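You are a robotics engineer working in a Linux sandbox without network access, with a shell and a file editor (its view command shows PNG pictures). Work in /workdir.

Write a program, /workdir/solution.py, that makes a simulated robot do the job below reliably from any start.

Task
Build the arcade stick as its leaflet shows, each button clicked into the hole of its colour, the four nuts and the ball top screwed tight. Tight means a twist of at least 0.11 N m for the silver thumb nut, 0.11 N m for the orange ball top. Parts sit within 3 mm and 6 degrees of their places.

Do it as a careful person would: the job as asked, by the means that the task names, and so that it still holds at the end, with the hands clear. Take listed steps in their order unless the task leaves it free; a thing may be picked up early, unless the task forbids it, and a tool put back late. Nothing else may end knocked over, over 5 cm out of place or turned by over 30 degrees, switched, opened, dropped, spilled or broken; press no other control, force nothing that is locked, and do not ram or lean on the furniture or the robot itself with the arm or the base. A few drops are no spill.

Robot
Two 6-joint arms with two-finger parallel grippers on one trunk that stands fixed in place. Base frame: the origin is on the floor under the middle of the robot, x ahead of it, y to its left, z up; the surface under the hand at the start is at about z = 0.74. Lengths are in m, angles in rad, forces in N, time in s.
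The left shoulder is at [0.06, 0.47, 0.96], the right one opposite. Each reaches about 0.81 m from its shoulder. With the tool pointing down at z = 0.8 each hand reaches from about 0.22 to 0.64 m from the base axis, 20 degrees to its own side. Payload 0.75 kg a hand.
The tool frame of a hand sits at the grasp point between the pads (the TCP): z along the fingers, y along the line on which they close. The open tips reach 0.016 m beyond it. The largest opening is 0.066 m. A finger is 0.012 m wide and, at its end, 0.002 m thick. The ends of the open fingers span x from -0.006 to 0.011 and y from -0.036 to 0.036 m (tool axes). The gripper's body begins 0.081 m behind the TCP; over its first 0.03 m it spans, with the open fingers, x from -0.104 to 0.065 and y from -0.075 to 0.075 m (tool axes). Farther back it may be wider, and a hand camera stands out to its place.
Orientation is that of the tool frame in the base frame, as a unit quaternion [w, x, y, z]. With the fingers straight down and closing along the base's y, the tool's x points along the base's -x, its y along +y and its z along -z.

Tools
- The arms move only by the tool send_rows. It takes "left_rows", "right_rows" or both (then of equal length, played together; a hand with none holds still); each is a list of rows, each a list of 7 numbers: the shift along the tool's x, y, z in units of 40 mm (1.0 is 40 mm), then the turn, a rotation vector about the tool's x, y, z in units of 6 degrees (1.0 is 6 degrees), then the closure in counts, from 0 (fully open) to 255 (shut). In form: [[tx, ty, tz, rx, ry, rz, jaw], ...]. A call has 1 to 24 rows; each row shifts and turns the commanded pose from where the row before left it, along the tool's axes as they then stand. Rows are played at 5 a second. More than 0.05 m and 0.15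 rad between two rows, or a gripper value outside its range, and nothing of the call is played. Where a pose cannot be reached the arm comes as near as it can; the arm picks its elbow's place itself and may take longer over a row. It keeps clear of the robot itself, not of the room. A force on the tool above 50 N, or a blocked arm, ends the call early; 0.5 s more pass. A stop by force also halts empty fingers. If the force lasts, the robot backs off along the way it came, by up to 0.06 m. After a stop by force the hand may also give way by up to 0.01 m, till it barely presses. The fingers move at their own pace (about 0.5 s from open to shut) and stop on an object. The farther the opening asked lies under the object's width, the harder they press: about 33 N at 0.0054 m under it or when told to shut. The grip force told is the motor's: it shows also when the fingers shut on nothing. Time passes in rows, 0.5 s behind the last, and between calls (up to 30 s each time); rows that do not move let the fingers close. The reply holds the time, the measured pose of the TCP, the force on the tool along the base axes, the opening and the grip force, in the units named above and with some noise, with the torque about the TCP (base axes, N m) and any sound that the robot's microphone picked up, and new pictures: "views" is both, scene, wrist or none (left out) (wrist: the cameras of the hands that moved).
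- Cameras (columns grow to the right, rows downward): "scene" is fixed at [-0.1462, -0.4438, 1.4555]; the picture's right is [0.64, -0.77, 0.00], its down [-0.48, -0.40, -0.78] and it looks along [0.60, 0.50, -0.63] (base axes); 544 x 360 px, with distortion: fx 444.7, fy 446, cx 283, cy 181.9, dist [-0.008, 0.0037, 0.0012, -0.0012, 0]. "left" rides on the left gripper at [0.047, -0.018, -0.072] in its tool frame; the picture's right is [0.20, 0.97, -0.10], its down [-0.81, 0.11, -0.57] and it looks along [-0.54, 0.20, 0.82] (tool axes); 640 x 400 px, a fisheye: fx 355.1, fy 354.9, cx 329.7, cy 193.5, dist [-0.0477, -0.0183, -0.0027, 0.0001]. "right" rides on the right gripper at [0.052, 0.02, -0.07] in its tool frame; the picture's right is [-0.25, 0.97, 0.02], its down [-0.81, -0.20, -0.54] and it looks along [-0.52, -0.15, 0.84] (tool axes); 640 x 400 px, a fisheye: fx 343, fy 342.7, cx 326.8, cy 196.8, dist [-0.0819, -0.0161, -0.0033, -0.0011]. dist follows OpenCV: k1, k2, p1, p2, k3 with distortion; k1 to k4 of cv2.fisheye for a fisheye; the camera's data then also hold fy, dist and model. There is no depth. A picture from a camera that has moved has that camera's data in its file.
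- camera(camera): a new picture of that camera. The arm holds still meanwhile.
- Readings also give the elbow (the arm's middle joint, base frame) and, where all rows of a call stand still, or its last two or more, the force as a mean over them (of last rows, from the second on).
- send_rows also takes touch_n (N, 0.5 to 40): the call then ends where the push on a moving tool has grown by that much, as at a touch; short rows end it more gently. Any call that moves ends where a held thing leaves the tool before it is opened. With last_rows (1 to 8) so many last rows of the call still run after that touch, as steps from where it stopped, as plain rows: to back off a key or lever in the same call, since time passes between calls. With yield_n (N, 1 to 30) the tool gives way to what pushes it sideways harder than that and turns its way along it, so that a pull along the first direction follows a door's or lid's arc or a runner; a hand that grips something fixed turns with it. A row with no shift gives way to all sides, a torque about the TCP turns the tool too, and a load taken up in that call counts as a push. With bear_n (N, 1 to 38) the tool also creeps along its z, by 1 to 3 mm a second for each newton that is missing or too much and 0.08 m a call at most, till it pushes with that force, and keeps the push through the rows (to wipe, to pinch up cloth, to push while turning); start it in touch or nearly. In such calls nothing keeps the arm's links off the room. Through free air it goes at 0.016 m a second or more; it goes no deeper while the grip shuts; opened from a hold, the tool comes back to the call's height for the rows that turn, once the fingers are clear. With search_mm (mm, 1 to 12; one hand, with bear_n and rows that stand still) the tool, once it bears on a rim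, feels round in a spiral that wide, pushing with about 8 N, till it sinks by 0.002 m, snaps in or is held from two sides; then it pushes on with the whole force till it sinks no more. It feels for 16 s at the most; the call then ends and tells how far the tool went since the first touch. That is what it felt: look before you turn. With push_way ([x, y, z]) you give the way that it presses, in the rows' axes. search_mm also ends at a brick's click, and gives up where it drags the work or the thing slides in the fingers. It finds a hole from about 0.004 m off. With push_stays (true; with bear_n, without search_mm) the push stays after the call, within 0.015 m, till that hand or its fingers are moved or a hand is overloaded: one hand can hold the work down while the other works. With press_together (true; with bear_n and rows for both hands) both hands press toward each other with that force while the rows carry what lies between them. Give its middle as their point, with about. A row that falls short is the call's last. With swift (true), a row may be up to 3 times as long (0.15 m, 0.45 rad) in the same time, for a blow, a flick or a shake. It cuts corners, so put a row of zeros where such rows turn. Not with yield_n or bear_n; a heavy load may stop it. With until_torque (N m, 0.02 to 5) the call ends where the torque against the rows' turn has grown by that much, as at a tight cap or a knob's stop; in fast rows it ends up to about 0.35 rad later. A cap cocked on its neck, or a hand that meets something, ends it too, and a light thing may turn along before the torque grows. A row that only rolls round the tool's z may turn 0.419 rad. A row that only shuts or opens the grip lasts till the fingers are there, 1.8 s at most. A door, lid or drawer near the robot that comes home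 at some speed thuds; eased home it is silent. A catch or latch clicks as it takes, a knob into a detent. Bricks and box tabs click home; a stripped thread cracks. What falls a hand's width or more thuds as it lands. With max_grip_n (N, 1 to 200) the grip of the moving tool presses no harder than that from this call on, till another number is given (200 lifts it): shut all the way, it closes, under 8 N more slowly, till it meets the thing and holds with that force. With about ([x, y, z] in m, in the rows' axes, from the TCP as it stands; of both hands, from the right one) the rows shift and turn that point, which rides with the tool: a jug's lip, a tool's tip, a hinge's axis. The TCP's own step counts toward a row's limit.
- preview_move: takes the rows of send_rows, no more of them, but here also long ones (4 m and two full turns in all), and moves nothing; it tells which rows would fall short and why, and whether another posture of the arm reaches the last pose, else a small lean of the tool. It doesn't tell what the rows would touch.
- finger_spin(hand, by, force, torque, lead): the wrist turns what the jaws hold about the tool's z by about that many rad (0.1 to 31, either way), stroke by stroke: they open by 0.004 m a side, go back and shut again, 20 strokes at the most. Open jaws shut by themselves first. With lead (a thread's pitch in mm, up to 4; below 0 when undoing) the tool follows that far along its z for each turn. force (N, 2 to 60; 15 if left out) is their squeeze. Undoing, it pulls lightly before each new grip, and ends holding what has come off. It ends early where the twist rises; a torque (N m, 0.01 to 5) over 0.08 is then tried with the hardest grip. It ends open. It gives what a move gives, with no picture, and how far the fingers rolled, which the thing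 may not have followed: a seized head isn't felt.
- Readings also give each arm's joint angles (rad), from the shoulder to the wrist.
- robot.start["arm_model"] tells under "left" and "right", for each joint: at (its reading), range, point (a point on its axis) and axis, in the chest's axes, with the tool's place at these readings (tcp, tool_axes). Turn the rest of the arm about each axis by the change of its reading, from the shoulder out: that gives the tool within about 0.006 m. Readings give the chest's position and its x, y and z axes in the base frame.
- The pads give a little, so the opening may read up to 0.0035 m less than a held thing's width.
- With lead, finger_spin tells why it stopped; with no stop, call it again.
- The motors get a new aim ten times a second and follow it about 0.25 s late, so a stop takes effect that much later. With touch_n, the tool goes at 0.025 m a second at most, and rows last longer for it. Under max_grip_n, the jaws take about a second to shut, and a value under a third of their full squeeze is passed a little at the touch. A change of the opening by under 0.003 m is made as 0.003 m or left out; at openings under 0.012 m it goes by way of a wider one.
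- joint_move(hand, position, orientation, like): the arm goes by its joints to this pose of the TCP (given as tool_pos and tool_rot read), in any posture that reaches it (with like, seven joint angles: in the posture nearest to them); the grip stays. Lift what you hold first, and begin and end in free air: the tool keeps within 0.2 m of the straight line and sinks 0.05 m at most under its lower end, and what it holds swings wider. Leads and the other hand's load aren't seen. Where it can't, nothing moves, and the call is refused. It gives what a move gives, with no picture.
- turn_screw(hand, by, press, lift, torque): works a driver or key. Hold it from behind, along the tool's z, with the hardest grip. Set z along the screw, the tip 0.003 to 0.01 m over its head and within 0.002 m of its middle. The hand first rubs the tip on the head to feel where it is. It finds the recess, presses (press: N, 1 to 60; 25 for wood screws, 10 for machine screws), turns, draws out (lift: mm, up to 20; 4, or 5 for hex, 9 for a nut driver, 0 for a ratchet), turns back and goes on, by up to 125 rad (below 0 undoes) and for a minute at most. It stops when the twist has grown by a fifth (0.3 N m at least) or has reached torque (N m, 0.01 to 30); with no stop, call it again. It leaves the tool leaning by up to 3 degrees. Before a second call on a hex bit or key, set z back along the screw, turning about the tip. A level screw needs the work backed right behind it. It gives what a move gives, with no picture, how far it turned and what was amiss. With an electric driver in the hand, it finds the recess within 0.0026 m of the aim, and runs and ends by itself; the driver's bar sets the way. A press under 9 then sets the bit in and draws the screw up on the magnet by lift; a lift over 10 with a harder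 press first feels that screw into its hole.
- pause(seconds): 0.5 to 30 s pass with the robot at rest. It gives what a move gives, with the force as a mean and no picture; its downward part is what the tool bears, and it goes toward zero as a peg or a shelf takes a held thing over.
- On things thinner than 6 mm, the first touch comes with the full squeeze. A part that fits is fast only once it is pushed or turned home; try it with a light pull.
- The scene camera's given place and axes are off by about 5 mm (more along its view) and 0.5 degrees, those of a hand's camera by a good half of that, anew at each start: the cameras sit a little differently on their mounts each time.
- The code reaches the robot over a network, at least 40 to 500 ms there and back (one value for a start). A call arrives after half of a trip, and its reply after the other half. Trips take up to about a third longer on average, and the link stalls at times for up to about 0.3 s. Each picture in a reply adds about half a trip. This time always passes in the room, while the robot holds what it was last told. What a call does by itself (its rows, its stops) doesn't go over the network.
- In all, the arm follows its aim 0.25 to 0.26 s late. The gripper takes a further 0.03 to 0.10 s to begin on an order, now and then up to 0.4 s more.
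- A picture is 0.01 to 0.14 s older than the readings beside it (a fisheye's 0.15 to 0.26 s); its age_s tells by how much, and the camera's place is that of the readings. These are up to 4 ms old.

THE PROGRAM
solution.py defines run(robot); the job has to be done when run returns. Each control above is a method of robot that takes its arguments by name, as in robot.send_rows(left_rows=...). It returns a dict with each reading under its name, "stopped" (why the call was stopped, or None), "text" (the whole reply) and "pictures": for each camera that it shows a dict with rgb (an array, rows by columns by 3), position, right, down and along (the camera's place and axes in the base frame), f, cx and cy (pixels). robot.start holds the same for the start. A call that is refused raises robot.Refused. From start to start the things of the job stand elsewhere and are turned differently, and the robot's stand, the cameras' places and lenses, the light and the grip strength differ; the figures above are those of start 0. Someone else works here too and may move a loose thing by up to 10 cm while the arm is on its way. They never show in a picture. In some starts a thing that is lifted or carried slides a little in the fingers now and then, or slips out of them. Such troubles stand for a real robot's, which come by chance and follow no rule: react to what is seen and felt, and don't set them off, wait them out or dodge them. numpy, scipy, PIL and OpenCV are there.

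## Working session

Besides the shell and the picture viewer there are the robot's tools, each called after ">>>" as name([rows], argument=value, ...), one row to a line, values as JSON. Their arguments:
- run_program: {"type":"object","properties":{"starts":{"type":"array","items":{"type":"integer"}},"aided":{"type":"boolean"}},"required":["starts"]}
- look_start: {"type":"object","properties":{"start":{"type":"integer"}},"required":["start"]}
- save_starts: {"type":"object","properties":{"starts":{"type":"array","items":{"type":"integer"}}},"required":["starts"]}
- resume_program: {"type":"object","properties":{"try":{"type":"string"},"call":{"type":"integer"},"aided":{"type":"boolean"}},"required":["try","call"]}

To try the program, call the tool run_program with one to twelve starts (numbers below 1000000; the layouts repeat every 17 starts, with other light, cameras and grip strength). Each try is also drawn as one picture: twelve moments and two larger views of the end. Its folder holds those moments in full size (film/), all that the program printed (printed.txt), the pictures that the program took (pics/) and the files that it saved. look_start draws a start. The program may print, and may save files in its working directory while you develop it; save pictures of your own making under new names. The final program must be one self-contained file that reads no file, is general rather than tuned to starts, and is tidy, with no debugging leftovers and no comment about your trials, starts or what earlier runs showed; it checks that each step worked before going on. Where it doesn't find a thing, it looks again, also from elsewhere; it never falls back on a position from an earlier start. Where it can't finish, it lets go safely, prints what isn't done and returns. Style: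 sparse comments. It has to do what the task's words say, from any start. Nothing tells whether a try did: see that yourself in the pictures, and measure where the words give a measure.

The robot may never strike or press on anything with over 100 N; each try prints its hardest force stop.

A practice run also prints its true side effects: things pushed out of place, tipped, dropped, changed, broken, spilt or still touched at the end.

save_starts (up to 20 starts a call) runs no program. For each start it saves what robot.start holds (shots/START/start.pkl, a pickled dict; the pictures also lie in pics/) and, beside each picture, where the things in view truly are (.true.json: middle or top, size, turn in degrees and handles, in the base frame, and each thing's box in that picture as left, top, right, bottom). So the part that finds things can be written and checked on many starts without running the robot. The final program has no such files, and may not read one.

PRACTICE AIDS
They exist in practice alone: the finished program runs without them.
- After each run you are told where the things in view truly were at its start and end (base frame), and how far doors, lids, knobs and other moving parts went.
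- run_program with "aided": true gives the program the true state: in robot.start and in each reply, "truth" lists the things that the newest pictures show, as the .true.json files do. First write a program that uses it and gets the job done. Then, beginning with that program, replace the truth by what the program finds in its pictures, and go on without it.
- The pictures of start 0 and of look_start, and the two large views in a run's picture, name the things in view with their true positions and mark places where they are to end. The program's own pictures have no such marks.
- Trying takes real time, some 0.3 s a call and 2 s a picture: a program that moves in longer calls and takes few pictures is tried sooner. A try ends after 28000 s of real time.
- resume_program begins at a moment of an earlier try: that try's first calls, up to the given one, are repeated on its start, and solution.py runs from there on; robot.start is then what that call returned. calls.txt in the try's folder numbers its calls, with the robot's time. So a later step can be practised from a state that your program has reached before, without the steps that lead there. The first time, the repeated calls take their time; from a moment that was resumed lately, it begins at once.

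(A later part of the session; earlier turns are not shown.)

```bash
cd /workdir && cat src/a_base.py src/b_shapes.py src/c_view.py
```

```text
"""Assembles the arcade stick in the order of its leaflet, guided by the two hand cameras."""
import copy
import functools
import itertools
import time

import cv2
import numpy as np
from scipy import ndimage
from scipy.spatial.transform import Rotation

MM = 1e-3
DEG = np.pi / 180
EX, EY, UP = np.eye(3)
FLAT = EX + EY


def vec(*values):
    return np.array(values, float)


def first(items):
    return items[0]


def norm(v):
    return np.linalg.norm(v, axis=-1)


def unit(v):
    return v / (norm(v)[..., None] + 1e-12)


def turn(v):
    return cv2.Rodrigues(np.asarray(v, float))[0]


def turn_of(matrix):
    return Rotation.from_matrix(matrix).as_rotvec()


def turn_onto(a, b):
    axis = np.cross(a, b)
    return turn(unit(axis) * np.arctan2(norm(axis), a @ b))


def wrap(angle, period=2 * np.pi):
    return (angle + period / 2) % period - period / 2


def heading(v):
    return np.arctan2(v[..., 1], v[..., 0])


class Pose:
    def __init__(self, p=(0, 0, 0), R=None):
        self.p = np.array(p, float)
        self.R = np.eye(3) if R is None else R

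    def __call__(self, points):
        return np.asarray(points) @ self.R.T + self.p

    def __matmul__(self, other):
        return Pose(self(other.p), self.R @ other.R)

    def __add__(self, shift):
        return Pose(self.p + shift, self.R)

    @property
    def inv(self):
        return Pose(-self.p @ self.R, self.R.T)

    @property
    def axis(self):
        return self.R[..., 2]

    @property
    def yaw(self):
        return heading(self.R[:, 0])

    @property
    def tilt(self):
        return np.arccos(np.clip(self.R[..., 2, 2], -1, 1))

    def turned(self, R, about=None):
        about = self.p if about is None else about
        return Pose(about + R @ (self.p - about), R @ self.R)

    def toward(self, other, share):
        return Pose(self.p + share * (other.p - self.p), turn(share * turn_of(other.R @ self.R.T)) @ self.R)


def flat_pose(p, yaw=0.0):
    return Pose(p, turn(UP * yaw))


LENS_LIMIT = 1.08
GAMMA = 2.2
DARKER, LIGHTER, OTHER = vec(1, 1, 1) / 3, -vec(1, 1, 1) / 3, vec(0, 0, 0)


def ring(radius, z, centre=(0, 0), count=48):
    a = np.arange(count) * 2 * np.pi / count
    return np.c_[centre[0] + radius * np.cos(a), centre[1] + radius * np.sin(a), np.full(count, z)]


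def lathe(*profile, centre=(0, 0)):
    return np.vstack([ring(radius, z, centre) for radius, z in profile])


def box(xs, ys, zs):
    return np.array(list(itertools.product(xs, ys, zs)), float)


def edge_rows(points, tangent, contrast, facing):
    """One row per edge point: place, direction, the colour change to its right, and the face that shows it."""
    return np.stack(np.broadcast_arrays(points, tangent, contrast, facing), 1)


def round_edge(radius, z, contrast, centre=(0, 0), count=32, facing=UP):
    points = ring(radius, z, centre, count)
    return edge_rows(points, np.cross(facing, points - vec(*centre, z)), contrast, facing)


def straight_edge(a, b, contrast, count, facing=0 * UP):
    a, b = vec(*a), vec(*b)
    share = (np.arange(count) + 1) / (count + 1)
    return edge_rows(a + share[:, None] * (b - a), b - a, contrast, facing)


def sides(xs, ys, z):
    corners = np.array([(xs[0], ys[0], z), (xs[1], ys[0], z), (xs[1], ys[1], z), (xs[0], ys[1], z)], float)
    return zip(corners, np.roll(corners, -1, 0))


def square_edges(xs, ys, z, contrast, pitch):
    return np.vstack([straight_edge(a, b, contrast, int(norm(b - a) / pitch)) for a, b in sides(xs, ys, z)])


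def wall_edges(xs, ys, zs, pitch, outward=1):
    """The lower and upper edges of a box's upright faces, which are darker than what lies flat."""
    rows = []
    for a, b in sides(xs, ys, zs[0]):
        a, b = (a, b)[::outward]
        facing, rise, count = unit(np.cross(b - a, UP)), UP * (zs[1] - zs[0]), int(norm(b - a) / pitch)
        rows += [straight_edge(a, b, DARKER, count, facing), straight_edge(b + rise, a + rise, DARKER, count, facing)]
    return np.vstack(rows)


class Shape:
    """The edges by which a thing is seen: its lines and the outline of its convex solids."""

    def __init__(self, size, solids=(), lines=(), outline=None, count=60, tint=None, well=None, blinds=()):
        self.solids = [s * size for s in solids]
        self.blinds = [np.array([b.min(0) + 0.1, b.max(0) - 0.1]) * size for b in blinds]
        self.lines = np.vstack([np.zeros((0, 4, 3)), *lines]) * vec(size, 1, 1, 1)[:, None]
        self.outline, self.count, self.tint = outline, count, tint
        points = np.vstack(self.solids or [self.lines[:, 0]])
        self.radius, self.height = norm(points[:, :2]).max(), points[:, 2].max()
        self.middle = UP * self.height / 2
        self.well = None if well is None else vec(*well) * size

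    def edges(self, eye):
        points, facing = self.lines[:, 0], self.lines[:, 3]
        sight = unit(eye - points)
        shown = (sight * facing).sum(1) >= 0.2 * norm(facing)
        if self.well is not None:
            at_rim = points + sight * (self.well[2] - points[:, 2:]) / np.maximum(sight[:, 2:], 0.01)
            shown &= (abs(at_rim) < self.well - 2 * MM)[:, :2].all(1) | (abs(points) > self.well - 0.1 * MM).any(1)
        for corners in self.blinds:
            passage = (corners[:, None] - points) / (sight + 1e-9)
            shown &= np.maximum(passage.min(0).max(1), 0) > passage.max(0).min(1)
        rows = self.lines[shown]
        if self.outline is not None:
            rows = np.vstack([rows, self.silhouette(eye)])
        return rows[:, 0], rows[:, 1], rows[:, 2]

    def silhouette(self, eye):
        axes = turn_onto(UP, unit(eye - self.solids[0].mean(0)))
        hulls = []
        for solid in self.solids:
            c = (solid - eye) @ axes
            flat = c[:, :2] / np.maximum(-c[:, 2:], 1e-3)
            order = cv2.convexHull(flat.astype(np.float32), returnPoints=False).ravel()
            order = np.r_[order, order[0]]
            hulls.append((solid[order], flat[order]))
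        spacing = max(norm(np.diff(corner, axis=0)).sum() for corner, _ in hulls) / self.count
        points, tangents = [], []
        for corner, flat in hulls:
            side = np.diff(corner, axis=0)
            arc = np.r_[0, np.cumsum(norm(np.cross(side, unit(corner[1:] - eye))) + 1e-9)]
            at = np.arange(spacing / 2, arc[-1], spacing)
            k = np.searchsorted(arc, at) - 1
            p = corner[k] + side[k] * ((at - arc[k]) / np.diff(arc)[k])[:, None]
            c = (p - eye) @ axes
            xy = c[:, :2] / np.maximum(-c[:, 2:], 1e-3)
            shown = np.ones(len(p), bool)
            for _, other in hulls:
                if other is not flat:
                    d, rel = np.diff(other, axis=0), xy[:, None] - other[:-1]
                    shown &= (d[:, 0] * rel[..., 1] - d[:, 1] * rel[..., 0] < 0).any(1)
            points.append(p[shown])
            tangents.append(side[k][shown])
        return edge_rows(np.vstack(points), np.vstack(tangents), self.outline, 0 * UP)

    def strength(self, profile, contrast):
        change = profile[:, 4:] - profile[:, :-4]
        if self.tint is not None:
            like = (profile / (profile.sum(-1, keepdims=True) + 30)) @ self.tint
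            drop = ndimage.uniform_filter1d(like[:, :-4] - like[:, 4:], 5, axis=1)
            return np.sqrt(norm(change) * 300 * np.maximum(drop, 0))
        signed = (change * contrast[:, None]).sum(-1)
        return np.where(contrast.any(1)[:, None], signed, norm(change) / 1.7)


class View:
    """A hand camera's picture with the best estimate of where it was taken."""

    def __init__(self, picture, arm, joints):
        self.rgb = cv2.GaussianBlur(np.float32(picture["rgb"] * arm.gain) ** GAMMA, (0, 0), 0.7) ** (1 / GAMMA)
        self.focal = vec(picture["f"], picture["fy"])
        self.centre = vec(picture["cx"], picture["cy"])
        self.dist = np.r_[np.asarray(picture["dist"])[3::-1], 1.0]
        self.arm, self.joints, self.play = arm, joints, np.zeros(6)
        self.pose = self.tool = self.opening = None
        self.free = np.ones(self.rgb.shape[:2], np.uint8)

    def project(self, points):
        c = (np.asarray(points) - self.pose.p) @ self.pose.R
        r = np.hypot(c[..., 0], c[..., 1]) + 1e-12
        angle = np.arctan2(r, c[..., 2])
        bent = np.where(angle < LENS_LIMIT, angle * np.polyval(self.dist, angle ** 2), angle + 1)
        return c[..., :2] * (bent / r)[..., None] * self.focal + self.centre

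    def ray(self, pixels):
        d = (np.asarray(pixels) - self.centre) / self.focal
        table = np.linspace(0, 1.25, 250)
        angle = np.interp(norm(d), table * np.polyval(self.dist, table ** 2), table)[..., None]
        return np.concatenate([unit(d) * np.sin(angle), np.cos(angle)], -1) @ self.pose.R.T

    def at_height(self, pixels, z):
        d = self.ray(pixels)
        return self.pose.p + d * ((z - self.pose.p[2]) / np.minimum(d[..., 2:], -1e-3))

    def cover(self, solids, grow=0):
        """Which pixels these convex solids cover."""
        mask = np.zeros(self.rgb.shape[:2], np.uint8)
        for solid in solids:
            c = (solid - self.pose.p) @ turn_onto(UP, unit(solid.mean(0) - self.pose.p))
            flat = (c[:, :2] / np.maximum(c[:, 2:], 1e-3)).astype(np.float32)
            corner = solid[cv2.convexHull(flat, returnPoints=False).ravel()]
            share = np.linspace(0, 1, 12 if len(corner) < 12 else 2)[:, None]
            rim = corner[:, None] + share * (np.roll(corner, -1, 0) - corner)[:, None]
            cv2.fillPoly(mask, [(self.project(rim.reshape(-1, 3)) * 8).astype(np.int32)], 1, shift=3)
        return cv2.dilate(mask, np.ones((2 * grow + 1,) * 2)) > 0

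    def without(self, solids, grow=1):
        view = copy.copy(self)
        view.free = self.free * ~self.cover(solids, grow)
        return view

    def mask_fingers(self):
        rows, columns = np.indices(self.rgb.shape[:2])
        radius = np.hypot(columns - self.centre[0], rows - self.centre[1])
        fingers = self.cover([self.tool(solid) for solid in finger_solids(self.opening)], 1)
        self.free = ((radius < 0.47 * self.rgb.shape[1]) & ~fingers).astype(np.uint8)

    def sample(self, points):
        return self.pixels(self.project(points))

    def pixels(self, uv):
        uv = np.float32(uv)
        return (cv2.remap(self.rgb, uv, None, cv2.INTER_LINEAR, borderMode=cv2.BORDER_REPLICATE),
                cv2.remap(self.free, uv, None, cv2.INTER_NEAREST) > 0)

    def agreement(self, shape, pose, shifts, width):
        """How many of the shape's edge points show an edge, for each shift of its pose."""
        eye, middle = self.pose.p, pose(shape.middle)
        local, tangent, contrast = (part[::2] for part in shape.edges(pose.inv(eye)))
        across = unit(np.cross(pose(local) - eye, tangent @ pose.R.T)) * width
        slide = (self.project(middle + shifts) - self.project(middle))[:, None]
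        (inner, free), (outer, also) = (self.pixels(self.project(pose(local) + way * across) + slide) for way in (-1, 1))
        change = outer - inner
        strength = np.where(contrast.any(1), (change * contrast).sum(-1), norm(change) / 1.7).clip(0)
        return np.where(free & also, strength / (strength + 25), 0.25).mean(1)

    def marks(self, shape, pose, reach):
        """Finds the shape's edges within reach pixels; each is a plane through the camera."""
        eye = self.pose.p
        local, tangent, contrast = shape.edges(pose.inv(eye))
        points, tangent = pose(local), tangent @ pose.R.T
        pixel = norm(points - eye)[:, None] / self.focal[0]
        across = unit(np.cross(points - eye, tangent)) * pixel
        along = unit(np.cross(across, points - eye)) * pixel
        steps = np.arange(-reach - 2, reach + 2.01, 0.5)
        line = points[:, None] + across[:, None] * steps[:, None]
        profile, free = self.sample(line)
        profile = (profile + self.sample(line + 1.3 * along[:, None])[0]
                   + self.sample(line - 1.3 * along[:, None])[0]) / 3
        free = ndimage.minimum_filter1d(free, 7, axis=1)[:, 2:-2]
        steps = steps[2:-2]
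        strength = shape.strength(profile, contrast) * free
        peak = np.zeros(strength.shape, bool)
        peak[:, 1:-1] = ((strength[:, 1:-1] >= strength[:, :-2]) & (strength[:, 1:-1] > strength[:, 2:])
                         & free[:, :-2] & free[:, 2:])
        best = np.argmax(strength * peak * np.exp(-0.5 * (steps / reach) ** 2), 1).clip(1, len(steps) - 2)
        index = np.arange(len(best))
        height = (strength * peak)[index, best]
        # The lens blurs light, not pixel values, so the edge's exact place is taken from linear brightness.
        way = np.where(contrast.any(1)[:, None], contrast, profile[index, best + 4] - profile[index, best])
        light = (profile ** GAMMA * way[:, None]).sum(-1)
        rise = light[:, 4:] - light[:, :-4]
        best = np.argmax(rise * (abs(np.arange(len(steps)) - best[:, None]) <= 2), 1).clip(1, len(steps) - 2)
        low, top, high = (rise[index, best + k] for k in (-1, 0, 1))
        offset = steps[best] + 0.25 * np.clip((high - low) / np.maximum(2 * top - low - high, 1e-6), -1, 1)
        seen = free[:, len(steps) // 2]
        found = seen & (height > 5)
        normal = unit(np.cross(points + across * offset[:, None] - eye, tangent)) @ self.pose.R
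        return Marks(self, local[found], normal[found], np.minimum(height[found] / 20, 1), seen.sum(), len(seen))


class Marks:
    def __init__(self, view, local, normal, weight, seen, total):
        self.view, self.local, self.normal, self.weight = view, local, normal, weight
        self.seen, self.total = seen, total

    def residual(self, pose):
        """Edge errors in pixels, the edge points and the errors' gradients at them."""
        points = pose(self.local)
        sight = points - self.view.pose.p
        slope = self.normal @ self.view.pose.R.T * (self.view.focal[0] / norm(sight))[:, None]
        return (slope * sight).sum(1), points, slope


class Fit:
    """Moves a shape until its edges lie on those of the pictures; slack bounds each shift and turn."""

    def __init__(self, views, shape, pose, slack, reaches=(10, 6, 3, 2), frame=None):
        frame = Pose(pose(shape.middle)) if frame is None else frame
        pivot, axes = pose.inv(frame.p), frame.R
        # After the pose come the edges' swell and, among several pictures, each one's own small shift.
        prior = 1 / np.r_[slack, 0.15, [(0.6 if len(views) > 1 else 0.001) * MM] * 3 * len(views)] ** 2
        moved = np.zeros(len(prior))
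        self.pose, self.support, self.share, self.marks = pose, 0.0, 0.0, []
        for reach in reaches:
            marks = [view.marks(shape, pose, reach) for view in views]
            sure = np.concatenate([[]] + [m.weight for m in marks])
            if len(sure) < 6:
                return
            source = np.repeat(np.eye(len(views)), [len(m.weight) for m in marks], axis=0)
            for _ in range(4):
                error, points, slope = (np.concatenate(x) for x in zip(*(m.residual(pose) for m in marks)))
                J = np.c_[slope @ axes, np.cross(points - pose(pivot), slope) @ axes, np.ones(len(error)),
                          (source[:, :, None] * slope[:, None]).reshape(len(error), -1)]
                error += J[:, 6:] @ moved[6:]
                weight = sure / (1 + (error / (0.3 * reach)) ** 2) * 6 / (1 + len(sure) / 100)
                H = (J.T * weight) @ J + np.diag(prior)
                step = -np.linalg.solve(H, (J.T * weight) @ error + prior * moved)
                moved += step
                pose = pose.turned(turn(axes @ step[3:6]), pose(pivot)) + axes @ step[:3]
        seen = sum(m.seen for m in marks)
        self.pose, self.marks = pose, marks
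        self.support = float((sure * np.exp(-(error + J @ step) ** 2)).sum() / seen)
        self.share = seen / sum(m.total for m in marks)
        self.doubt = np.sqrt(np.diag(np.linalg.inv(H)))[:6]


def scan(views, shape, poses, shifts, width):
    """Each pose at its best shift, the most promising first."""
    scores = [sum(view.agreement(shape, pose, shifts, width) for view in views) for pose in poses]
    ranked = sorted(zip(scores, poses), key=lambda item: -item[0].max())
    return [pose + shifts[score.argmax()] for score, pose in ranked]
```

```bash
cd /workdir && cat src/d_kin.py src/e_parts.py src/f_calib.py
```

```text
UPPER_ARM, FOREARM, HAND, LONGEST = vec(0.06, 0, 0.3), 0.3, 0.2, 0.598
JOINT_AXES = (UP, EY, EY, UP, EY, UP)
JOINT_LOW = vec(-2.9, -1.5, 0.42, -2.0, 0.25, -2.95)
JOINT_HIGH = vec(2.9, 1.17, 2.7, 2.0, 2.1, 2.95)
FINGERTIP = vec(3, 0, 16) * MM


def finger_solids(opening):
    """Convex pieces of both fingers in the tool frame."""
    tip = np.vstack([box((-2, 7.9), (0, 2), (16,)), box((-18.6, 17), (4.5, 22.3), (-30,))])
    root = np.vstack([box((-17, 16.5), (3.5, 22), (-24,)), box((-20, 19), (4, 27), (-33,)),
                      box((-26, 26), (4, 29), (-45, -52)), box((-26, 22), (4, 20), (-75,))])
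    return [(solid * MM + EY * opening / 2) * vec(1, side, 1) for solid in (tip, root) for side in (1, -1)]


def finger_outline(opening):
    y = opening / 2 / MM
    sides = (((-18.6, y + 4.55, -30), (-2, y, 16), 20), ((-1.5, y, 16.1), (7.4, y, 16.1), 8),
             ((7.9, y + 1.95, 16), (14.7, y + 17.2, -18.5), 20))
    return Shape(MM, lines=[straight_edge(a * vec(1, side, 1), b * vec(1, side, 1), -side * DARKER, count)
                            for a, b, count in sides for side in (1, -1)])


class Linkage:
    """One arm's geometry, its joints' zero errors and the place of its camera."""

    def __init__(self, start, side):
        self.side = side
        self.signs = vec(-1, 1, 1, -1, 1, -1) if side == "left" else np.ones(6)
        self.shoulder = vec(*start["arm_model"][side]["point"][1]) + start["chest position"]
        self.offsets, self.gain = np.zeros(6), np.ones(3)
        self.told_mount = self.told_tool(start).inv @ self.told_camera(start["pictures"][side])
        self.mount = self.told_mount

    def told_tool(self, reading):
        joints = np.delete(reading[self.side + "_joint angles"], 2) * self.signs
        return Pose(reading[self.side + "_tool_pos"], self.forward(joints).R)

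    @staticmethod
    def told_camera(picture):
        return Pose(picture["position"], turn(turn_of(np.c_[picture["right"], picture["down"], picture["along"]])))

    def frames(self, q):
        pose, frames = Pose(self.shoulder), []
        for axis, angle, link in zip(JOINT_AXES, q, (0 * UP, UPPER_ARM, FOREARM * UP, 0 * UP, 0 * UP, HAND * UP)):
            frames.append((pose.p, pose.R @ axis))
            R = pose.R @ turn(axis * angle)
            pose = Pose(pose.p + R @ link, R)
        return pose, np.array(frames)

    def forward(self, q):
        return self.frames(q)[0]

    def inverse(self, pose):
        wrist = pose.p - HAND * pose.axis - self.shoulder
        upper, kink = norm(UPPER_ARM), np.arctan2(UPPER_ARM[0], UPPER_ARM[2])
        bend = np.arccos(np.clip((norm(wrist) ** 2 - upper ** 2 - FOREARM ** 2) / (2 * upper * FOREARM), -1, 1))
        lean = (np.arctan2(norm(wrist[..., :2]), wrist[..., 2])
                - np.arctan2(FOREARM * np.sin(bend), upper + FOREARM * np.cos(bend)))
        W = Rotation.from_euler("ZY", np.stack([heading(wrist), lean + bend], -1)).inv().as_matrix() @ pose.R
        return np.stack([heading(wrist), lean - kink, bend + kink, heading(W[..., 2]),
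                         np.arccos(np.clip(W[..., 2, 2], -1, 1)), np.arctan2(W[..., 2, 1], -W[..., 2, 0])], -1)

    def margins(self, pose):
        q = self.inverse(pose) - self.offsets
        return np.minimum(q - JOINT_LOW, JOINT_HIGH - q)

    def stretch(self, pose):
        return norm(pose.p - HAND * pose.axis - self.shoulder)

    def drawn_in(self, pose):
        """The pose, shifted toward the shoulder if it is beyond the arm's length."""
        wrist = pose.p - HAND * pose.axis - self.shoulder
        return pose + -unit(wrist * FLAT) * max(norm(wrist[:2]) - np.sqrt(LONGEST ** 2 - wrist[2] ** 2), 0)

    def view(self, picture, opening):
        view = View(picture, self, self.inverse(self.told_camera(picture) @ self.told_mount.inv))
        view.opening = opening
        self.settle(view)
        return view

    def settle(self, view):
        view.tool = self.forward(view.joints + self.offsets + view.play)
        view.pose = view.tool @ self.mount

    def find_mount(self, views):
        """The fingers stay put in the picture while the room changes, which shows where the camera sits."""
        steady = copy.copy(views[0])
        steady.rgb = np.percentile([view.rgb for view in views], 75, axis=0).astype(np.float32)
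        steady.pose, steady.free = self.told_mount, np.ones_like(steady.free)
        fit = Fit([steady], finger_outline(steady.opening), Pose(), [3 * MM] * 3 + [0.3 * DEG] * 3,
                  (30, 25, 10, 4, 2))
        if fit.support > 0.6:
            self.mount = fit.pose.inv @ self.told_mount


# Sizes in mm at full scale. The case's x runs from the lever to the buttons, its y toward the white button.
RIM, FLOOR, FEET, PLATE, STUD_TOP, MAT = 43, 3, 2, 3, 56.5, 8
SEAT, PINS, PIN_BED = (-72, 0), (36, 0), 8
STUDS = [(x, y) for y in (-65, 65) for x in (-110, 110)]
HOLES = ([(colour, (x, y - row)) for colour, x, y in (("red", -20, 10), ("yellow", 16, 22), ("green", 52, 22),
                                                      ("blue", 88, 18)) for row in (0, 38)] + [("white", (34, 60))])
COLLAR_TOP, SHOULDER, SHAFT_TOP = 38.5, 73, 83
PARTS = {"board": 1, "lever": 1, "ball": 1, "red": 2, "yellow": 2, "green": 2, "blue": 2,
         "washer": 1, "white": 1, "sleeve": 1, "nut": 4}
BUTTONS = ("red", "yellow", "green", "blue", "white")
TINTS = {"red": vec(1, -0.6, -0.4), "yellow": vec(0.6, 0.4, -1.4), "green": vec(-0.7, 1, -0.6),
         "blue": vec(-0.5, -0.5, 1), "ball": vec(1, -0.2, -0.8)}
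RING_CHANNEL = {"red": EX, "yellow": EX, "green": vec(-0.4, 1, 0), "blue": vec(-0.2, 0, 1), "white": DARKER}


def case_shape(size):
    inside = wall_edges((-122.4, 122.4), (-77.4, 77.4), (FLOOR, RIM), 14, -1)
    lines = [wall_edges((-125, 125), (-80, 80), (0, RIM), 14), inside[inside[:, 0, 2] < RIM / 2]]
    lines += [square_edges((x - 4, x + 4), (-14, 14), PIN_BED, LIGHTER, 2.3) for x in (PINS[0] - 33, PINS[0] + 33)]
    for rib in (vec(26.6, 28.4), vec(-28.4, -26.6)):
        lines += [wall_edges(SEAT[0] + rib, (-18, 18), (FLOOR, 13), 4.2),
                  wall_edges(SEAT[0] + vec(-18, 18), rib, (FLOOR, 13), 4.2)]
    return Shape(size, [box((-125, 125), (-80, 80), (0, RIM))], lines, DARKER, well=(125, 80, RIM))


def panel_shape(size):
    lines = [straight_edge(a, b, -UP, 24) for a, b in list(sides((-125, 125), (-45, 80), PLATE))[1:]]
    lines += [round_edge(12, PLATE, vec(-0.3, 0.3, 0.7), SEAT), round_edge(25, PLATE, EX, SEAT)]
    lines += [round_edge(3, PLATE, DARKER, stud, 12) for stud in STUDS[2:]]
    for colour, place in HOLES:
        lines.append(round_edge(12 if colour == "white" else 15, PLATE, RING_CHANNEL[colour], place, 20))
        if colour != "white":
            lines.append(round_edge(17.8, PLATE, UP if colour in ("red", "yellow") else EX, place, 20))
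    return Shape(size, [box((-125, 125), (-80, 80), (0, PLATE))], lines)


def board_shape(size):
    plugs = ((8, 15), (-15, -8))
    lines = [square_edges((-40, 40), (-18, 18), 1.6, OTHER, 4)]
    lines += [square_edges((-22, 22), ys, 11.5, LIGHTER, 3.4) for ys in plugs]
    lines += [round_edge(2.5, 1.6, EX, (x, 0), 12) for x in (-33, 33)]
    blocks = [box((-22, 22), ys, (1.6, 11.5)) for ys in plugs]
    return Shape(size, [box((-40, 40), (-18, 18), (0, 1.6))] + blocks, lines, blinds=blocks)


def lever_shape(size):
    solids = [box((-26, 26), (-26, 26), (0, 33.5)), lathe((4.5, 33.5), (4.5, SHOULDER)),
              lathe((3, SHOULDER), (3, SHAFT_TOP))]
    return Shape(size, solids, [round_edge(9, COLLAR_TOP, LIGHTER, count=20),
                                wall_edges((-26, 26), (-26, 26), (0, 33), 5)], OTHER)


def button_shape(size, radius, tint):
    solids = [lathe((radius, 20.3), (radius, 21.6), (radius - 1.2, 23)), lathe((radius - 2.6, 0), (radius - 2.6, 20.3)),
              lathe((radius - 4.5, 23), (radius - 4.5, 26), (radius / 3, 28))]
    return Shape(size, solids, outline=OTHER, tint=tint)


def tube_shape(size, radius, height, bore, outline, rim=None):
    lines = []
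    for z, facing in ((height, UP), (0, -UP)):
        lines.append(round_edge(bore, z, DARKER if height > bore else OTHER, count=20, facing=facing))
        if rim is not None:
            lines.append(round_edge(radius, z, rim, count=40, facing=facing))
    return Shape(size, [lathe((radius, 0), (radius, height))], lines, outline)


def part_shapes(scale):
    size = scale * MM
    sphere = lathe(*[(17.1 * np.sin(a), 17 - 17.1 * np.cos(a)) for a in np.linspace(0.1, 3.1, 20)])
    shapes = {colour: button_shape(size, 13.5 if colour == "white" else 16.5, TINTS.get(colour)) for colour, _ in HOLES}
    return dict(shapes, case=case_shape(size), panel=panel_shape(size), board=board_shape(size),
                lever=lever_shape(size), ball=Shape(size, [sphere], outline=OTHER, tint=TINTS["ball"]),
                sleeve=tube_shape(size, 6.5, 32, 5, DARKER), washer=tube_shape(size, 18, 2, 7.5, OTHER),
                nut=tube_shape(size, 9.3, 14, 2.6, OTHER, OTHER))


class Thing:
    def __init__(self, kind, pose, shapes):
        self.kind, self.pose, self.shapes = kind, pose, shapes
        self.seat = None

    @property
    def shape(self):
        return self.shapes[self.kind]

    @property
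    def solids(self):
        return [self.pose(solid) for solid in self.shape.solids]

    @property
    def middle(self):
        return self.pose(self.shape.middle)

    @property
    def squared(self):
        """The pose stood upright or, for a fallen part, rolled until its y is level."""
        if self.pose.tilt < 0.5:
            return self.pose.turned(turn_onto(self.pose.axis, UP), self.pose(1.5 * self.shape.middle))
        return Pose(self.pose.p, turn(UP * heading(self.pose.axis)) @ turn(EY * self.pose.tilt))


ZERO_SPREAD = vec(1.5, 1.5, 1.5, 2, 2, 4) * DEG
MOUNT_SPREAD = np.r_[[0.4 * MM] * 3, [0.25 * DEG] * 3]
PLAY_SPREAD = 0.03 * DEG


def adjust(sightings, rounds=(30, 15, 8, 4, 2, 1, 1, 0.7, 0.7)):
    """Fits the arms' zero errors, the things' poses and their common size to all (thing, marks) at once."""
    arms = list(dict.fromkeys(marks.view.arm for _, marks in sightings))
    views = list(dict.fromkeys(marks.view for _, marks in sightings))
    things = list(dict.fromkeys(thing for thing, _ in sightings))
    spreads = ([(arm, np.r_[ZERO_SPREAD, MOUNT_SPREAD]) for arm in arms] + [(v, [PLAY_SPREAD] * 6) for v in views]
               + [(thing, [0.1, 0.1, 0.05, 0.3, 0.3]) for thing in things] + [("size", [0.05])])
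    ends = np.cumsum([len(spread) for _, spread in spreads])
    index = {key: np.arange(end - len(spread), end) for (key, spread), end in zip(spreads, ends)}
    prior = 1 / np.concatenate([spread for _, spread in spreads]) ** 2
    state = np.zeros(len(prior))
    for arm in arms:
        state[index[arm][:6]] = arm.offsets
    for view in views:
        state[index[view]] = view.play
    for tolerance in rounds:
        H, gradient = np.diag(prior), prior * state
        for thing, marks in sightings:
            view = marks.view
            error, points, slope = marks.residual(thing.pose)
            error += state[index[thing][4]]
            frames = view.arm.frames(view.joints + view.arm.offsets)[1]
            joints = -np.column_stack([np.cross(points - at, slope) @ axis for at, axis in frames])
            J = np.c_[joints, -slope @ view.tool.R, -np.cross(points - view.tool(FINGERTIP), slope) @ view.tool.R,
                      joints, slope, np.cross(points - thing.pose.p, slope)[:, 2], np.ones(len(error)),
                      (slope * (points - thing.pose.p)).sum(1)]
            columns = np.r_[index[view.arm], index[view], index[thing], index["size"]]
            weight = marks.weight / (tolerance ** 2 + error ** 2) * 2 / (1 + len(error) / 100)
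            weight /= 1 + (np.median(abs(error)) / tolerance) ** 2
            H[np.ix_(columns, columns)] += (J.T * weight) @ J
            gradient[columns] += (J.T * weight) @ error
        step = -np.linalg.solve(H, gradient)
        state += step
        for arm in arms:
            change = step[index[arm]]
            arm.offsets = arm.offsets + change[:6]
            arm.mount = arm.mount.turned(turn(change[9:]), FINGERTIP) + change[6:9]
        for view in views:
            view.play = state[index[view]]
            view.arm.settle(view)
        for thing in things:
            thing.pose = thing.pose.turned(turn(UP * step[index[thing][3]])) + step[index[thing][:3]]
        for _, marks in sightings:
            marks.local = marks.local * np.exp(step[-1])
    return np.exp(state[-1])
```

```bash
cd /workdir && cat src/g_find.py
```

```text
MAT_COLOUR, UNSEEN_COLOUR = vec(100, 140, 114), vec(160, 135, 100)
BENCH_MIDDLE, BENCH_HALF = vec(0.46, 0.08, 0.748), (0.3, 0.62)
BENCH_DEPTH, GROUND_PITCH = 450, 3 * MM


def grid(half_x, half_y, pitch):
    xs, ys = (np.arange(-round(half / pitch), round(half / pitch) + 1) * pitch for half in (half_x, half_y))
    return np.stack(np.meshgrid(xs, ys, [0.0]), -1)[:, :, 0]


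def ramp(x, low, high):
    return np.clip((x - low) / (high - low), 0, 1)


def tones(rgb):
    """Redness, blueness and brightness on a log scale."""
    red, green, blue = np.moveaxis(np.log(rgb + 8), -1, 0)
    return red - green, blue - green, np.log((rgb.max(-1) + 8) / 148)


def likeness(kind, rgb):
    red, blue, light = tones(rgb)
    if kind == "mat":
        return ramp(red, -0.12, -0.22) * ramp(light, -1.1, -0.8)
    if kind in ("red", "board"):
        return ramp(red, 0.35, 0.6) * ramp(blue, -0.65, -0.4)
    if kind == "ball":
        return ramp(red, 0.3, 0.45) * ramp(blue, -0.35, -0.6)
    if kind == "yellow":
        return ramp(abs(red - 0.15), 0.35, 0.25) * ramp(blue, -0.45, -0.85)
    if kind == "green":
        return ramp(red, -0.36, -0.55) * ramp(blue, -0.24, -0.42)
    if kind == "blue":
        return ramp(blue, 0.15, 0.35)
    if kind == "case":
        return ramp(light, -0.2, -0.45) * ramp(np.ptp(rgb, axis=-1), 30, 17)
    if kind == "panel":
        return ramp(rgb.min(-1), 110, 140) * ramp(np.hypot(red, blue), 0.3, 0.18)
    if kind in ("sleeve", "washer"):
        dark = ramp(light, -0.3, -1.0) if kind == "sleeve" else ramp(light, 0, -0.4)
        return dark * ramp(np.ptp(rgb, axis=-1), 30, 14)
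    grey = ramp(np.hypot(red, blue), 0.3, 0.05)
    return grey if kind == "lever" else grey * ramp(light, -0.6, 0.3)


def match(view, kind, pattern, pitch, pose, span, yaws):
    """Slides and turns a flat pattern about a pose to where the picture agrees with it best."""
    half = np.array(pattern.shape[::-1]) // 2 * pitch
    plane = grid(half[0] + span, half[1] + span, pitch)
    best = (-np.inf, pose)
    for yaw in yaws:
        frame = pose.turned(turn(UP * yaw))
        rgb, free = view.sample(frame(plane))
        score = cv2.matchTemplate(np.float32((2 * likeness(kind, rgb) - 1) * free), np.float32(pattern), cv2.TM_CCORR)
        row, column = np.unravel_index(score.argmax(), score.shape)
        if score.max() > best[0]:
            best = (score.max(), Pose(frame(plane[row, column] + vec(*half, 0)), frame.R))
    return best[1]


def pattern_of(kind, pitch):
    plane = grid(140, 95, pitch)[..., :2]
    x, y = abs(plane[..., 0]), plane[..., 1]
    if kind == "case":
        return np.where((x < 123) & (abs(y) < 78), 1.0, np.where((x > 129) | (abs(y) > 84), -1.5, 0.0))
    pattern = np.where((x < 125) & (y < 80) & (y > -50), 1.0, -1.0)
    for place, radius in [(SEAT, 25)] + [(place, 12 if colour == "white" else 18) for colour, place in HOLES]:
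        pattern[norm(plane - place) < radius] = -1.5
    return pattern


def spot(view, thing, span, swing):
    """Fits the case or the panel in one picture, up to span and swing away from where it is believed to be."""
    size, pose = thing.shape.radius / np.hypot(125, 80), thing.pose + thing.shape.middle
    for pitch, step in ((6, 8 * DEG), (3, 2 * DEG)):
        yaws = np.arange(-round(swing / step), round(swing / step) + 1) * step
        pose = match(view, thing.kind, pattern_of(thing.kind, pitch), pitch * size, pose, span, yaws)
        span, swing = 12 * MM, 6 * DEG
    poses = [pose + -thing.shape.middle]
    if thing.kind == "case":
        poses.append(poses[0].turned(turn(UP * np.pi)))
    reaches = (16, 10, 6, 4, 3, 2) if thing.kind == "case" else (6, 6, 4, 3, 2)
    return max((Fit([view], thing.shape, pose, [0.02] * 3 + [0.08] * 3, reaches) for pose in poses), key=merit)


def merit(fit):
    return fit.support * min(fit.share / 0.6, 1)


def mosaic(views, plane):
    total, weights = 0, 1e-9
    for view in views:
        rgb, free = view.sample(plane)
        sight = view.pose.p - plane
        weight = free * sight[..., 2] ** 6 / norm(sight) ** 8
        total, weights = total + rgb * weight[..., None], weights + weight
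    return (total + 1e-9 * UNSEEN_COLOUR) / weights[..., None]


def outside(points, solid):
    """How far points lie outside a convex solid, seen from above."""
    corners = cv2.convexHull(np.float32(solid[:, :2]))[:, 0]
    normals = unit((np.roll(corners, -1, 0) - corners) @ np.array([[0, -1], [1, 0]]))
    return (points[..., :2] @ normals.T - (corners * normals).sum(1)).max(-1)


def resting_poses(kind, shape, place):
    """The ways in which a part can rest about a place: first standing, then fallen over."""
    yaws = {"board": range(0, 180, 10), "lever": range(0, 90, 10)}.get(kind, (0,))
    yield [flat_pose(place, yaw * DEG) for yaw in yaws]
    if kind in BUTTONS + ("nut", "sleeve"):
        tilt, span = (84, 360) if kind in BUTTONS else (90, 180)
        turns = [turn(UP * yaw * DEG) @ turn(EY * tilt * DEG) for yaw in range(0, span, 20)]
        turns += [turn(EY * np.pi)] * (kind in BUTTONS)
        points = np.vstack(shape.solids)
        yield [Pose(place - R @ shape.middle * vec(1, 1, 0) - UP * (points @ R[2]).min(), R) for R in turns]


def best_views(views, point, radius, count):
    rim = (ring(radius, 0, count=12) + point)[None]
    scores = [view.sample(rim)[1].mean() ** 3 / norm(view.pose.p - point) for view in views]
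    return [views[i] for i in np.argsort(scores)[::-1][:count] if scores[i] > 0.4 * max(scores)]


class World:
    """What the pictures have shown: the things, their common size and where the mat is bare."""

    def __init__(self):
        self.scale, self.shapes, self.things = 1.0, {}, []
        self.resize(0.965)
        self.case = Thing("case", flat_pose(BENCH_MIDDLE + 0.04 * EX, -np.pi / 2), self.shapes)
        self.panel = Thing("panel", flat_pose(BENCH_MIDDLE + vec(0.02, 0.2, 0.014)), self.shapes)
        self.ground = grid(*BENCH_HALF, GROUND_PITCH) + BENCH_MIDDLE * vec(1, 1, 0)
        self.bare, self.seen = np.zeros((2,) + self.ground.shape[:2])

    @property
    def size(self):
        return self.scale * MM

    @property
    def face(self):
        """What shows of the work from above."""
        return self.case if self.panel.seat is None else self.panel

    def resize(self, factor):
        self.scale *= factor
        self.shapes.update(part_shapes(self.scale))

    def of_kind(self, kind):
        return [thing for thing in self.things if thing.kind == kind]

    def clear_view(self, view, thing=None):
        """The view without what other things hide."""
        point = None if thing is None else thing.middle
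        others = [other for other in self.things if other is not thing]
        if point is not None:
            line = point + unit(view.pose.p - point) * np.arange(0.01, 0.2, 0.005)[:, None]
            others = [other for other in others if other.seat is None and any(
                ((outside(line, solid) < thing.shape.radius) & (line[:, 2] < solid[:, 2].max() + 0.01)).any()
                and outside(point, solid) > 0 for solid in other.solids)]
        return view.without([solid for other in others for solid in other.solids])

    def note_ground(self, view):
        plane = self.ground + UP * (self.level + 3 * MM)
        rgb, free = self.clear_view(view).sample(plane)
        weight = free / norm(view.pose.p - plane) ** 2
        self.bare += weight * likeness("mat", rgb)
        self.seen += weight

    def open_ground(self, besides=()):
        """How far each place on the mat lies from its edge, from fixtures and from things."""
        free = np.uint8(self.bare > 0.7 * self.seen)
        for thing in self.things:
            near = norm((self.ground - thing.middle)[..., :2]) < thing.shape.radius + 0.03
            if thing not in besides:
                free[near] &= outside(self.ground[near], np.vstack(thing.solids)) > 0
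        return cv2.distanceTransform(free, cv2.DIST_L2, 5) * GROUND_PITCH

    def bare_spots(self, thing, arms):
        """Places to put a thing down, those handiest for these arms first."""
        spare = self.open_ground([thing]) - thing.shape.radius
        far = [np.maximum(norm((self.ground - arm.shoulder)[..., :2]) - 0.5, 0) for arm in arms]
        cost = (far[0] / 0.12) ** 2 + (far[1] / 0.08) ** 2 + 4 * np.exp(-spare / 0.008) + norm(self.ground - thing.middle * FLAT)
        cost[spare < 4 * MM] = np.inf
        spots = []
        while np.isfinite(cost.min()) and len(spots) < 12:
            spots.append(self.ground[np.unravel_index(cost.argmin(), cost.shape)])
            cost[norm(self.ground - spots[-1]) < 0.035] = np.inf
        return [spot + UP * self.level for spot in spots]

    def find_big(self, views, thing, span):
        swing = 48 * DEG if thing is self.case else np.pi
        fit = max((spot(view, thing, span, swing) for view in views), key=merit)
        if merit(fit) > 0.5:
            thing.pose = flat_pose(fit.pose.p, fit.pose.yaw)
        return merit(fit) > 0.5

    def calibrate(self, views, rough=False):
        sightings = []
        for view, thing in itertools.product(views, self.things):
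            big = thing in (self.case, self.panel)
            if rough:
                fit = spot(view, thing, 0.04, 8 * DEG)
            elif big:
                fit = Fit([view], thing.shape, thing.pose, [5 * MM] * 3 + [0.02] * 3, (10, 6, 3, 2))
            else:
                fit = Fit([view], thing.shape, thing.pose, [3 * MM] * 3 + [0.01] * 3, (5, 2))
            if fit.support > 0.6 and fit.share > (0.25 if big else 0.85):
                sightings.append((thing, fit.marks[0]))
        self.resize(adjust(sightings))
        self.level = self.case.pose.p[2] - FEET * self.size
        for view in views:
            view.arm.settle(view)

    def find_parts(self, views, plane, kinds=tuple(PARTS)):
        """Adds those missing parts of these kinds that rest on the plane."""
        views = [self.clear_view(view) for view in views]
        pitch = norm(plane[0, 1] - plane[0, 0])
        pictures = {height: mosaic(views, plane + UP * height * MM) for height in (1, 12, 33)}
        for kind in kinds:
            shape = self.shapes[kind]
            likes = [np.float32(likeness(kind, pictures[height])) for height in ((33,) if kind == "lever" else (1, 12))]
            spread = shape.radius / pitch
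            score = np.max([cv2.GaussianBlur(like, (0, 0), 0.55 * spread) - cv2.GaussianBlur(like, (0, 0), 1.6 * spread)
                            for like in likes], axis=0) * np.where(self.on_bench(plane), 1, 0.3)
            peaks = (score == ndimage.maximum_filter(score, int(spread) * 2 + 1)) & (score > 0.03)
            places = [place for place in plane[peaks][np.argsort(-score[peaks])] if self.vacant(place, kind)]
            missing = PARTS[kind] - len(self.of_kind(kind))
            found = []
            for place in places[:missing + 10]:
                if sum(grade > 0.8 for grade, _ in found) < missing:
                    found.append(self.fit_resting(views, kind, place))
            for grade, pose in sorted(found, key=first, reverse=True):
                if grade > 0.45 and len(self.of_kind(kind)) < PARTS[kind] and self.vacant(pose(shape.middle), kind):
                    self.things.append(Thing(kind, pose, self.shapes))
                    self.things[-1].merit = grade  # DEV
                elif grade > 0.45: print('   rej', kind, round(grade, 2), (pose.p / MM).round())  # DEV

    def find_backdrop(self, views):
        """The leaflet stands behind the mat's far edge."""
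        plane = self.ground + UP * self.level
        mat = ndimage.binary_opening(likeness("mat", mosaic(views, plane)) > 0.7, iterations=5)
        mat &= (abs(self.case.pose.inv(plane)[..., :2]) < (0.42, 0.26)).all(-1)
        points = plane[mat]
        angle = cv2.minAreaRect(np.float32(points[:, :2] / MM))[2] * DEG
        away = turn(UP * wrap(angle, np.pi / 2))
        self.backdrop = Pose(away[:, 0] * ((points @ away[:, 0]).max() + 25 * MM) + UP * self.level, away)

    def on_bench(self, points):
        return abs(self.backdrop.inv(points)[..., 0] / self.size + BENCH_DEPTH / 2) < BENCH_DEPTH / 2

    def vacant(self, place, kind):
        room = min(0.6 * self.shapes[kind].radius, 8 * MM)
        return all(outside(place, np.vstack(thing.solids)) > room for thing in self.things)

    def fit_resting(self, views, kind, place):
        shape = self.shapes[kind]
        views = best_views(views, place + UP * 12 * MM, min(shape.radius, 0.02), 4)
        pitch = max(shape.radius / 10, 1.8 * MM)
        levels = (-MAT, 0, MAT) if kind in ("board", "washer") else (-MAT, -MAT / 2, 0)
        shifts = np.vstack([grid(6 * pitch, 6 * pitch, pitch).reshape(-1, 3) + UP * z * self.size for z in levels])
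        found = [(0, None)]
        for poses in resting_poses(kind, shape, place) if views else ():
            for pose in scan(views, shape, poses, shifts, 0.8 * pitch)[:2]:
                fit = Fit(views, shape, pose, [4 * MM, 4 * MM, 1.2 * MM, 0.03, 0.03, 0.3], (6, 4, 2))
                found.append((merit(fit) * self.resemblance(views, kind, fit.pose), fit.pose))
            if max(map(first, found)) > 0.8:
                break
        return max(found, key=first)

    def refind(self, view, thing):
        """Takes a loose thing's exact place from a close picture; false if it is not there."""
        view, shape = self.clear_view(view, thing), thing.shape
        pitch = np.clip(shape.radius / 10, 1.2 * MM, 2 * MM)
        pose = scan([view], shape, [thing.pose], grid(8 * MM, 8 * MM, pitch).reshape(-1, 3), 0.8 * pitch)[0]
        fit = Fit([view], shape, pose, [3 * MM, 3 * MM, 0.5 * MM, 0.005, 0.005, 0.1], (8, 5, 3, 2))
        grade = merit(fit) * (1 if thing is self.panel else self.resemblance([view], thing.kind, fit.pose))
        note('refind', view, thing, fit, grade)  # DEV
        if grade > 0.4:
            thing.pose = fit.pose
        return grade > 0.4

    def hidden_by(self, thing):
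        """The solids of the parts that sit on the work's face."""
        under = ("board", "lever", "panel") if self.face is self.panel else ()
        solids = [solid for other in self.things if other.seat is not None and other is not thing
                  and other.kind not in under for solid in other.solids]
        return solids + [solid for lever in self.of_kind("lever") if under for solid in lever.solids[1:]]

    def follow_work(self, view, load=None, slack=3 * MM):
        """Takes the case's exact place from a picture; false if it is not where it was."""
        face = self.face
        view = view.without(self.hidden_by(face) + (load.solids if load else []), 3)
        height = self.level + (FEET + RIM * (face is self.panel)) * self.size
        pose = flat_pose(face.pose.p * FLAT + height * UP, face.pose.yaw)
        fit = Fit([view], face.shape, pose, [slack, slack, 0.3 * MM, 0.0015, 0.0015, 6 * slack], (12, 7, 4, 2))
        note('work', view, face, fit)  # DEV
        if fit.support > 0.4:
            self.put_work(fit.pose)
        return fit.support > 0.4

    def put_work(self, face_pose):
        self.case.pose = face_pose if self.face is self.case else face_pose @ self.panel.seat.inv
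        for thing in self.things:
            if thing.seat is not None:
                thing.pose = self.case.pose @ thing.seat

    def resemblance(self, views, kind, pose):
        """About 1 where the kind's colour fills the outline and does not go on beyond it."""
        shape = self.shapes[kind]
        solid = shape.solids[0]
        inner = pose(solid.mean(0) + (solid - solid.mean(0)) * vec(0.5, 0.7)[:, None, None])
        around = (ring(max(shape.radius, shape.height / 2) + 8 * MM, 0) + pose(shape.middle))[None]
        filled = np.concatenate([[0]] + [likeness(kind, rgb)[free] for rgb, free in (v.sample(inner) for v in views)])
        beyond = np.percentile(likeness(kind, mosaic(views, around)), 85) if kind in ("nut", "white", "sleeve") else 0.3
        return (ramp(filled.mean(), 0, 0.4 if kind in TINTS else 0.15) * (1.2 - 0.4 * ramp(beyond, 0.15, 0.45))
                * (1 if self.on_bench(pose.p) else 0.55))


def balance(arm, views):
    """Scales a camera's colours so that the mat has its usual green."""
    plane = grid(0.15, 0.3, 5 * MM) + BENCH_MIDDLE
    pixels = np.vstack([rgb[free] for rgb, free in (view.sample(plane) for view in views)])
    red, blue, light = tones(pixels)
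    arm.gain = MAT_COLOUR / np.median(pixels[(red + blue < -0.25) & (red < -0.08) & (light > -0.9)], axis=0)
    for view in views:
        view.rgb *= np.float32(arm.gain)
```

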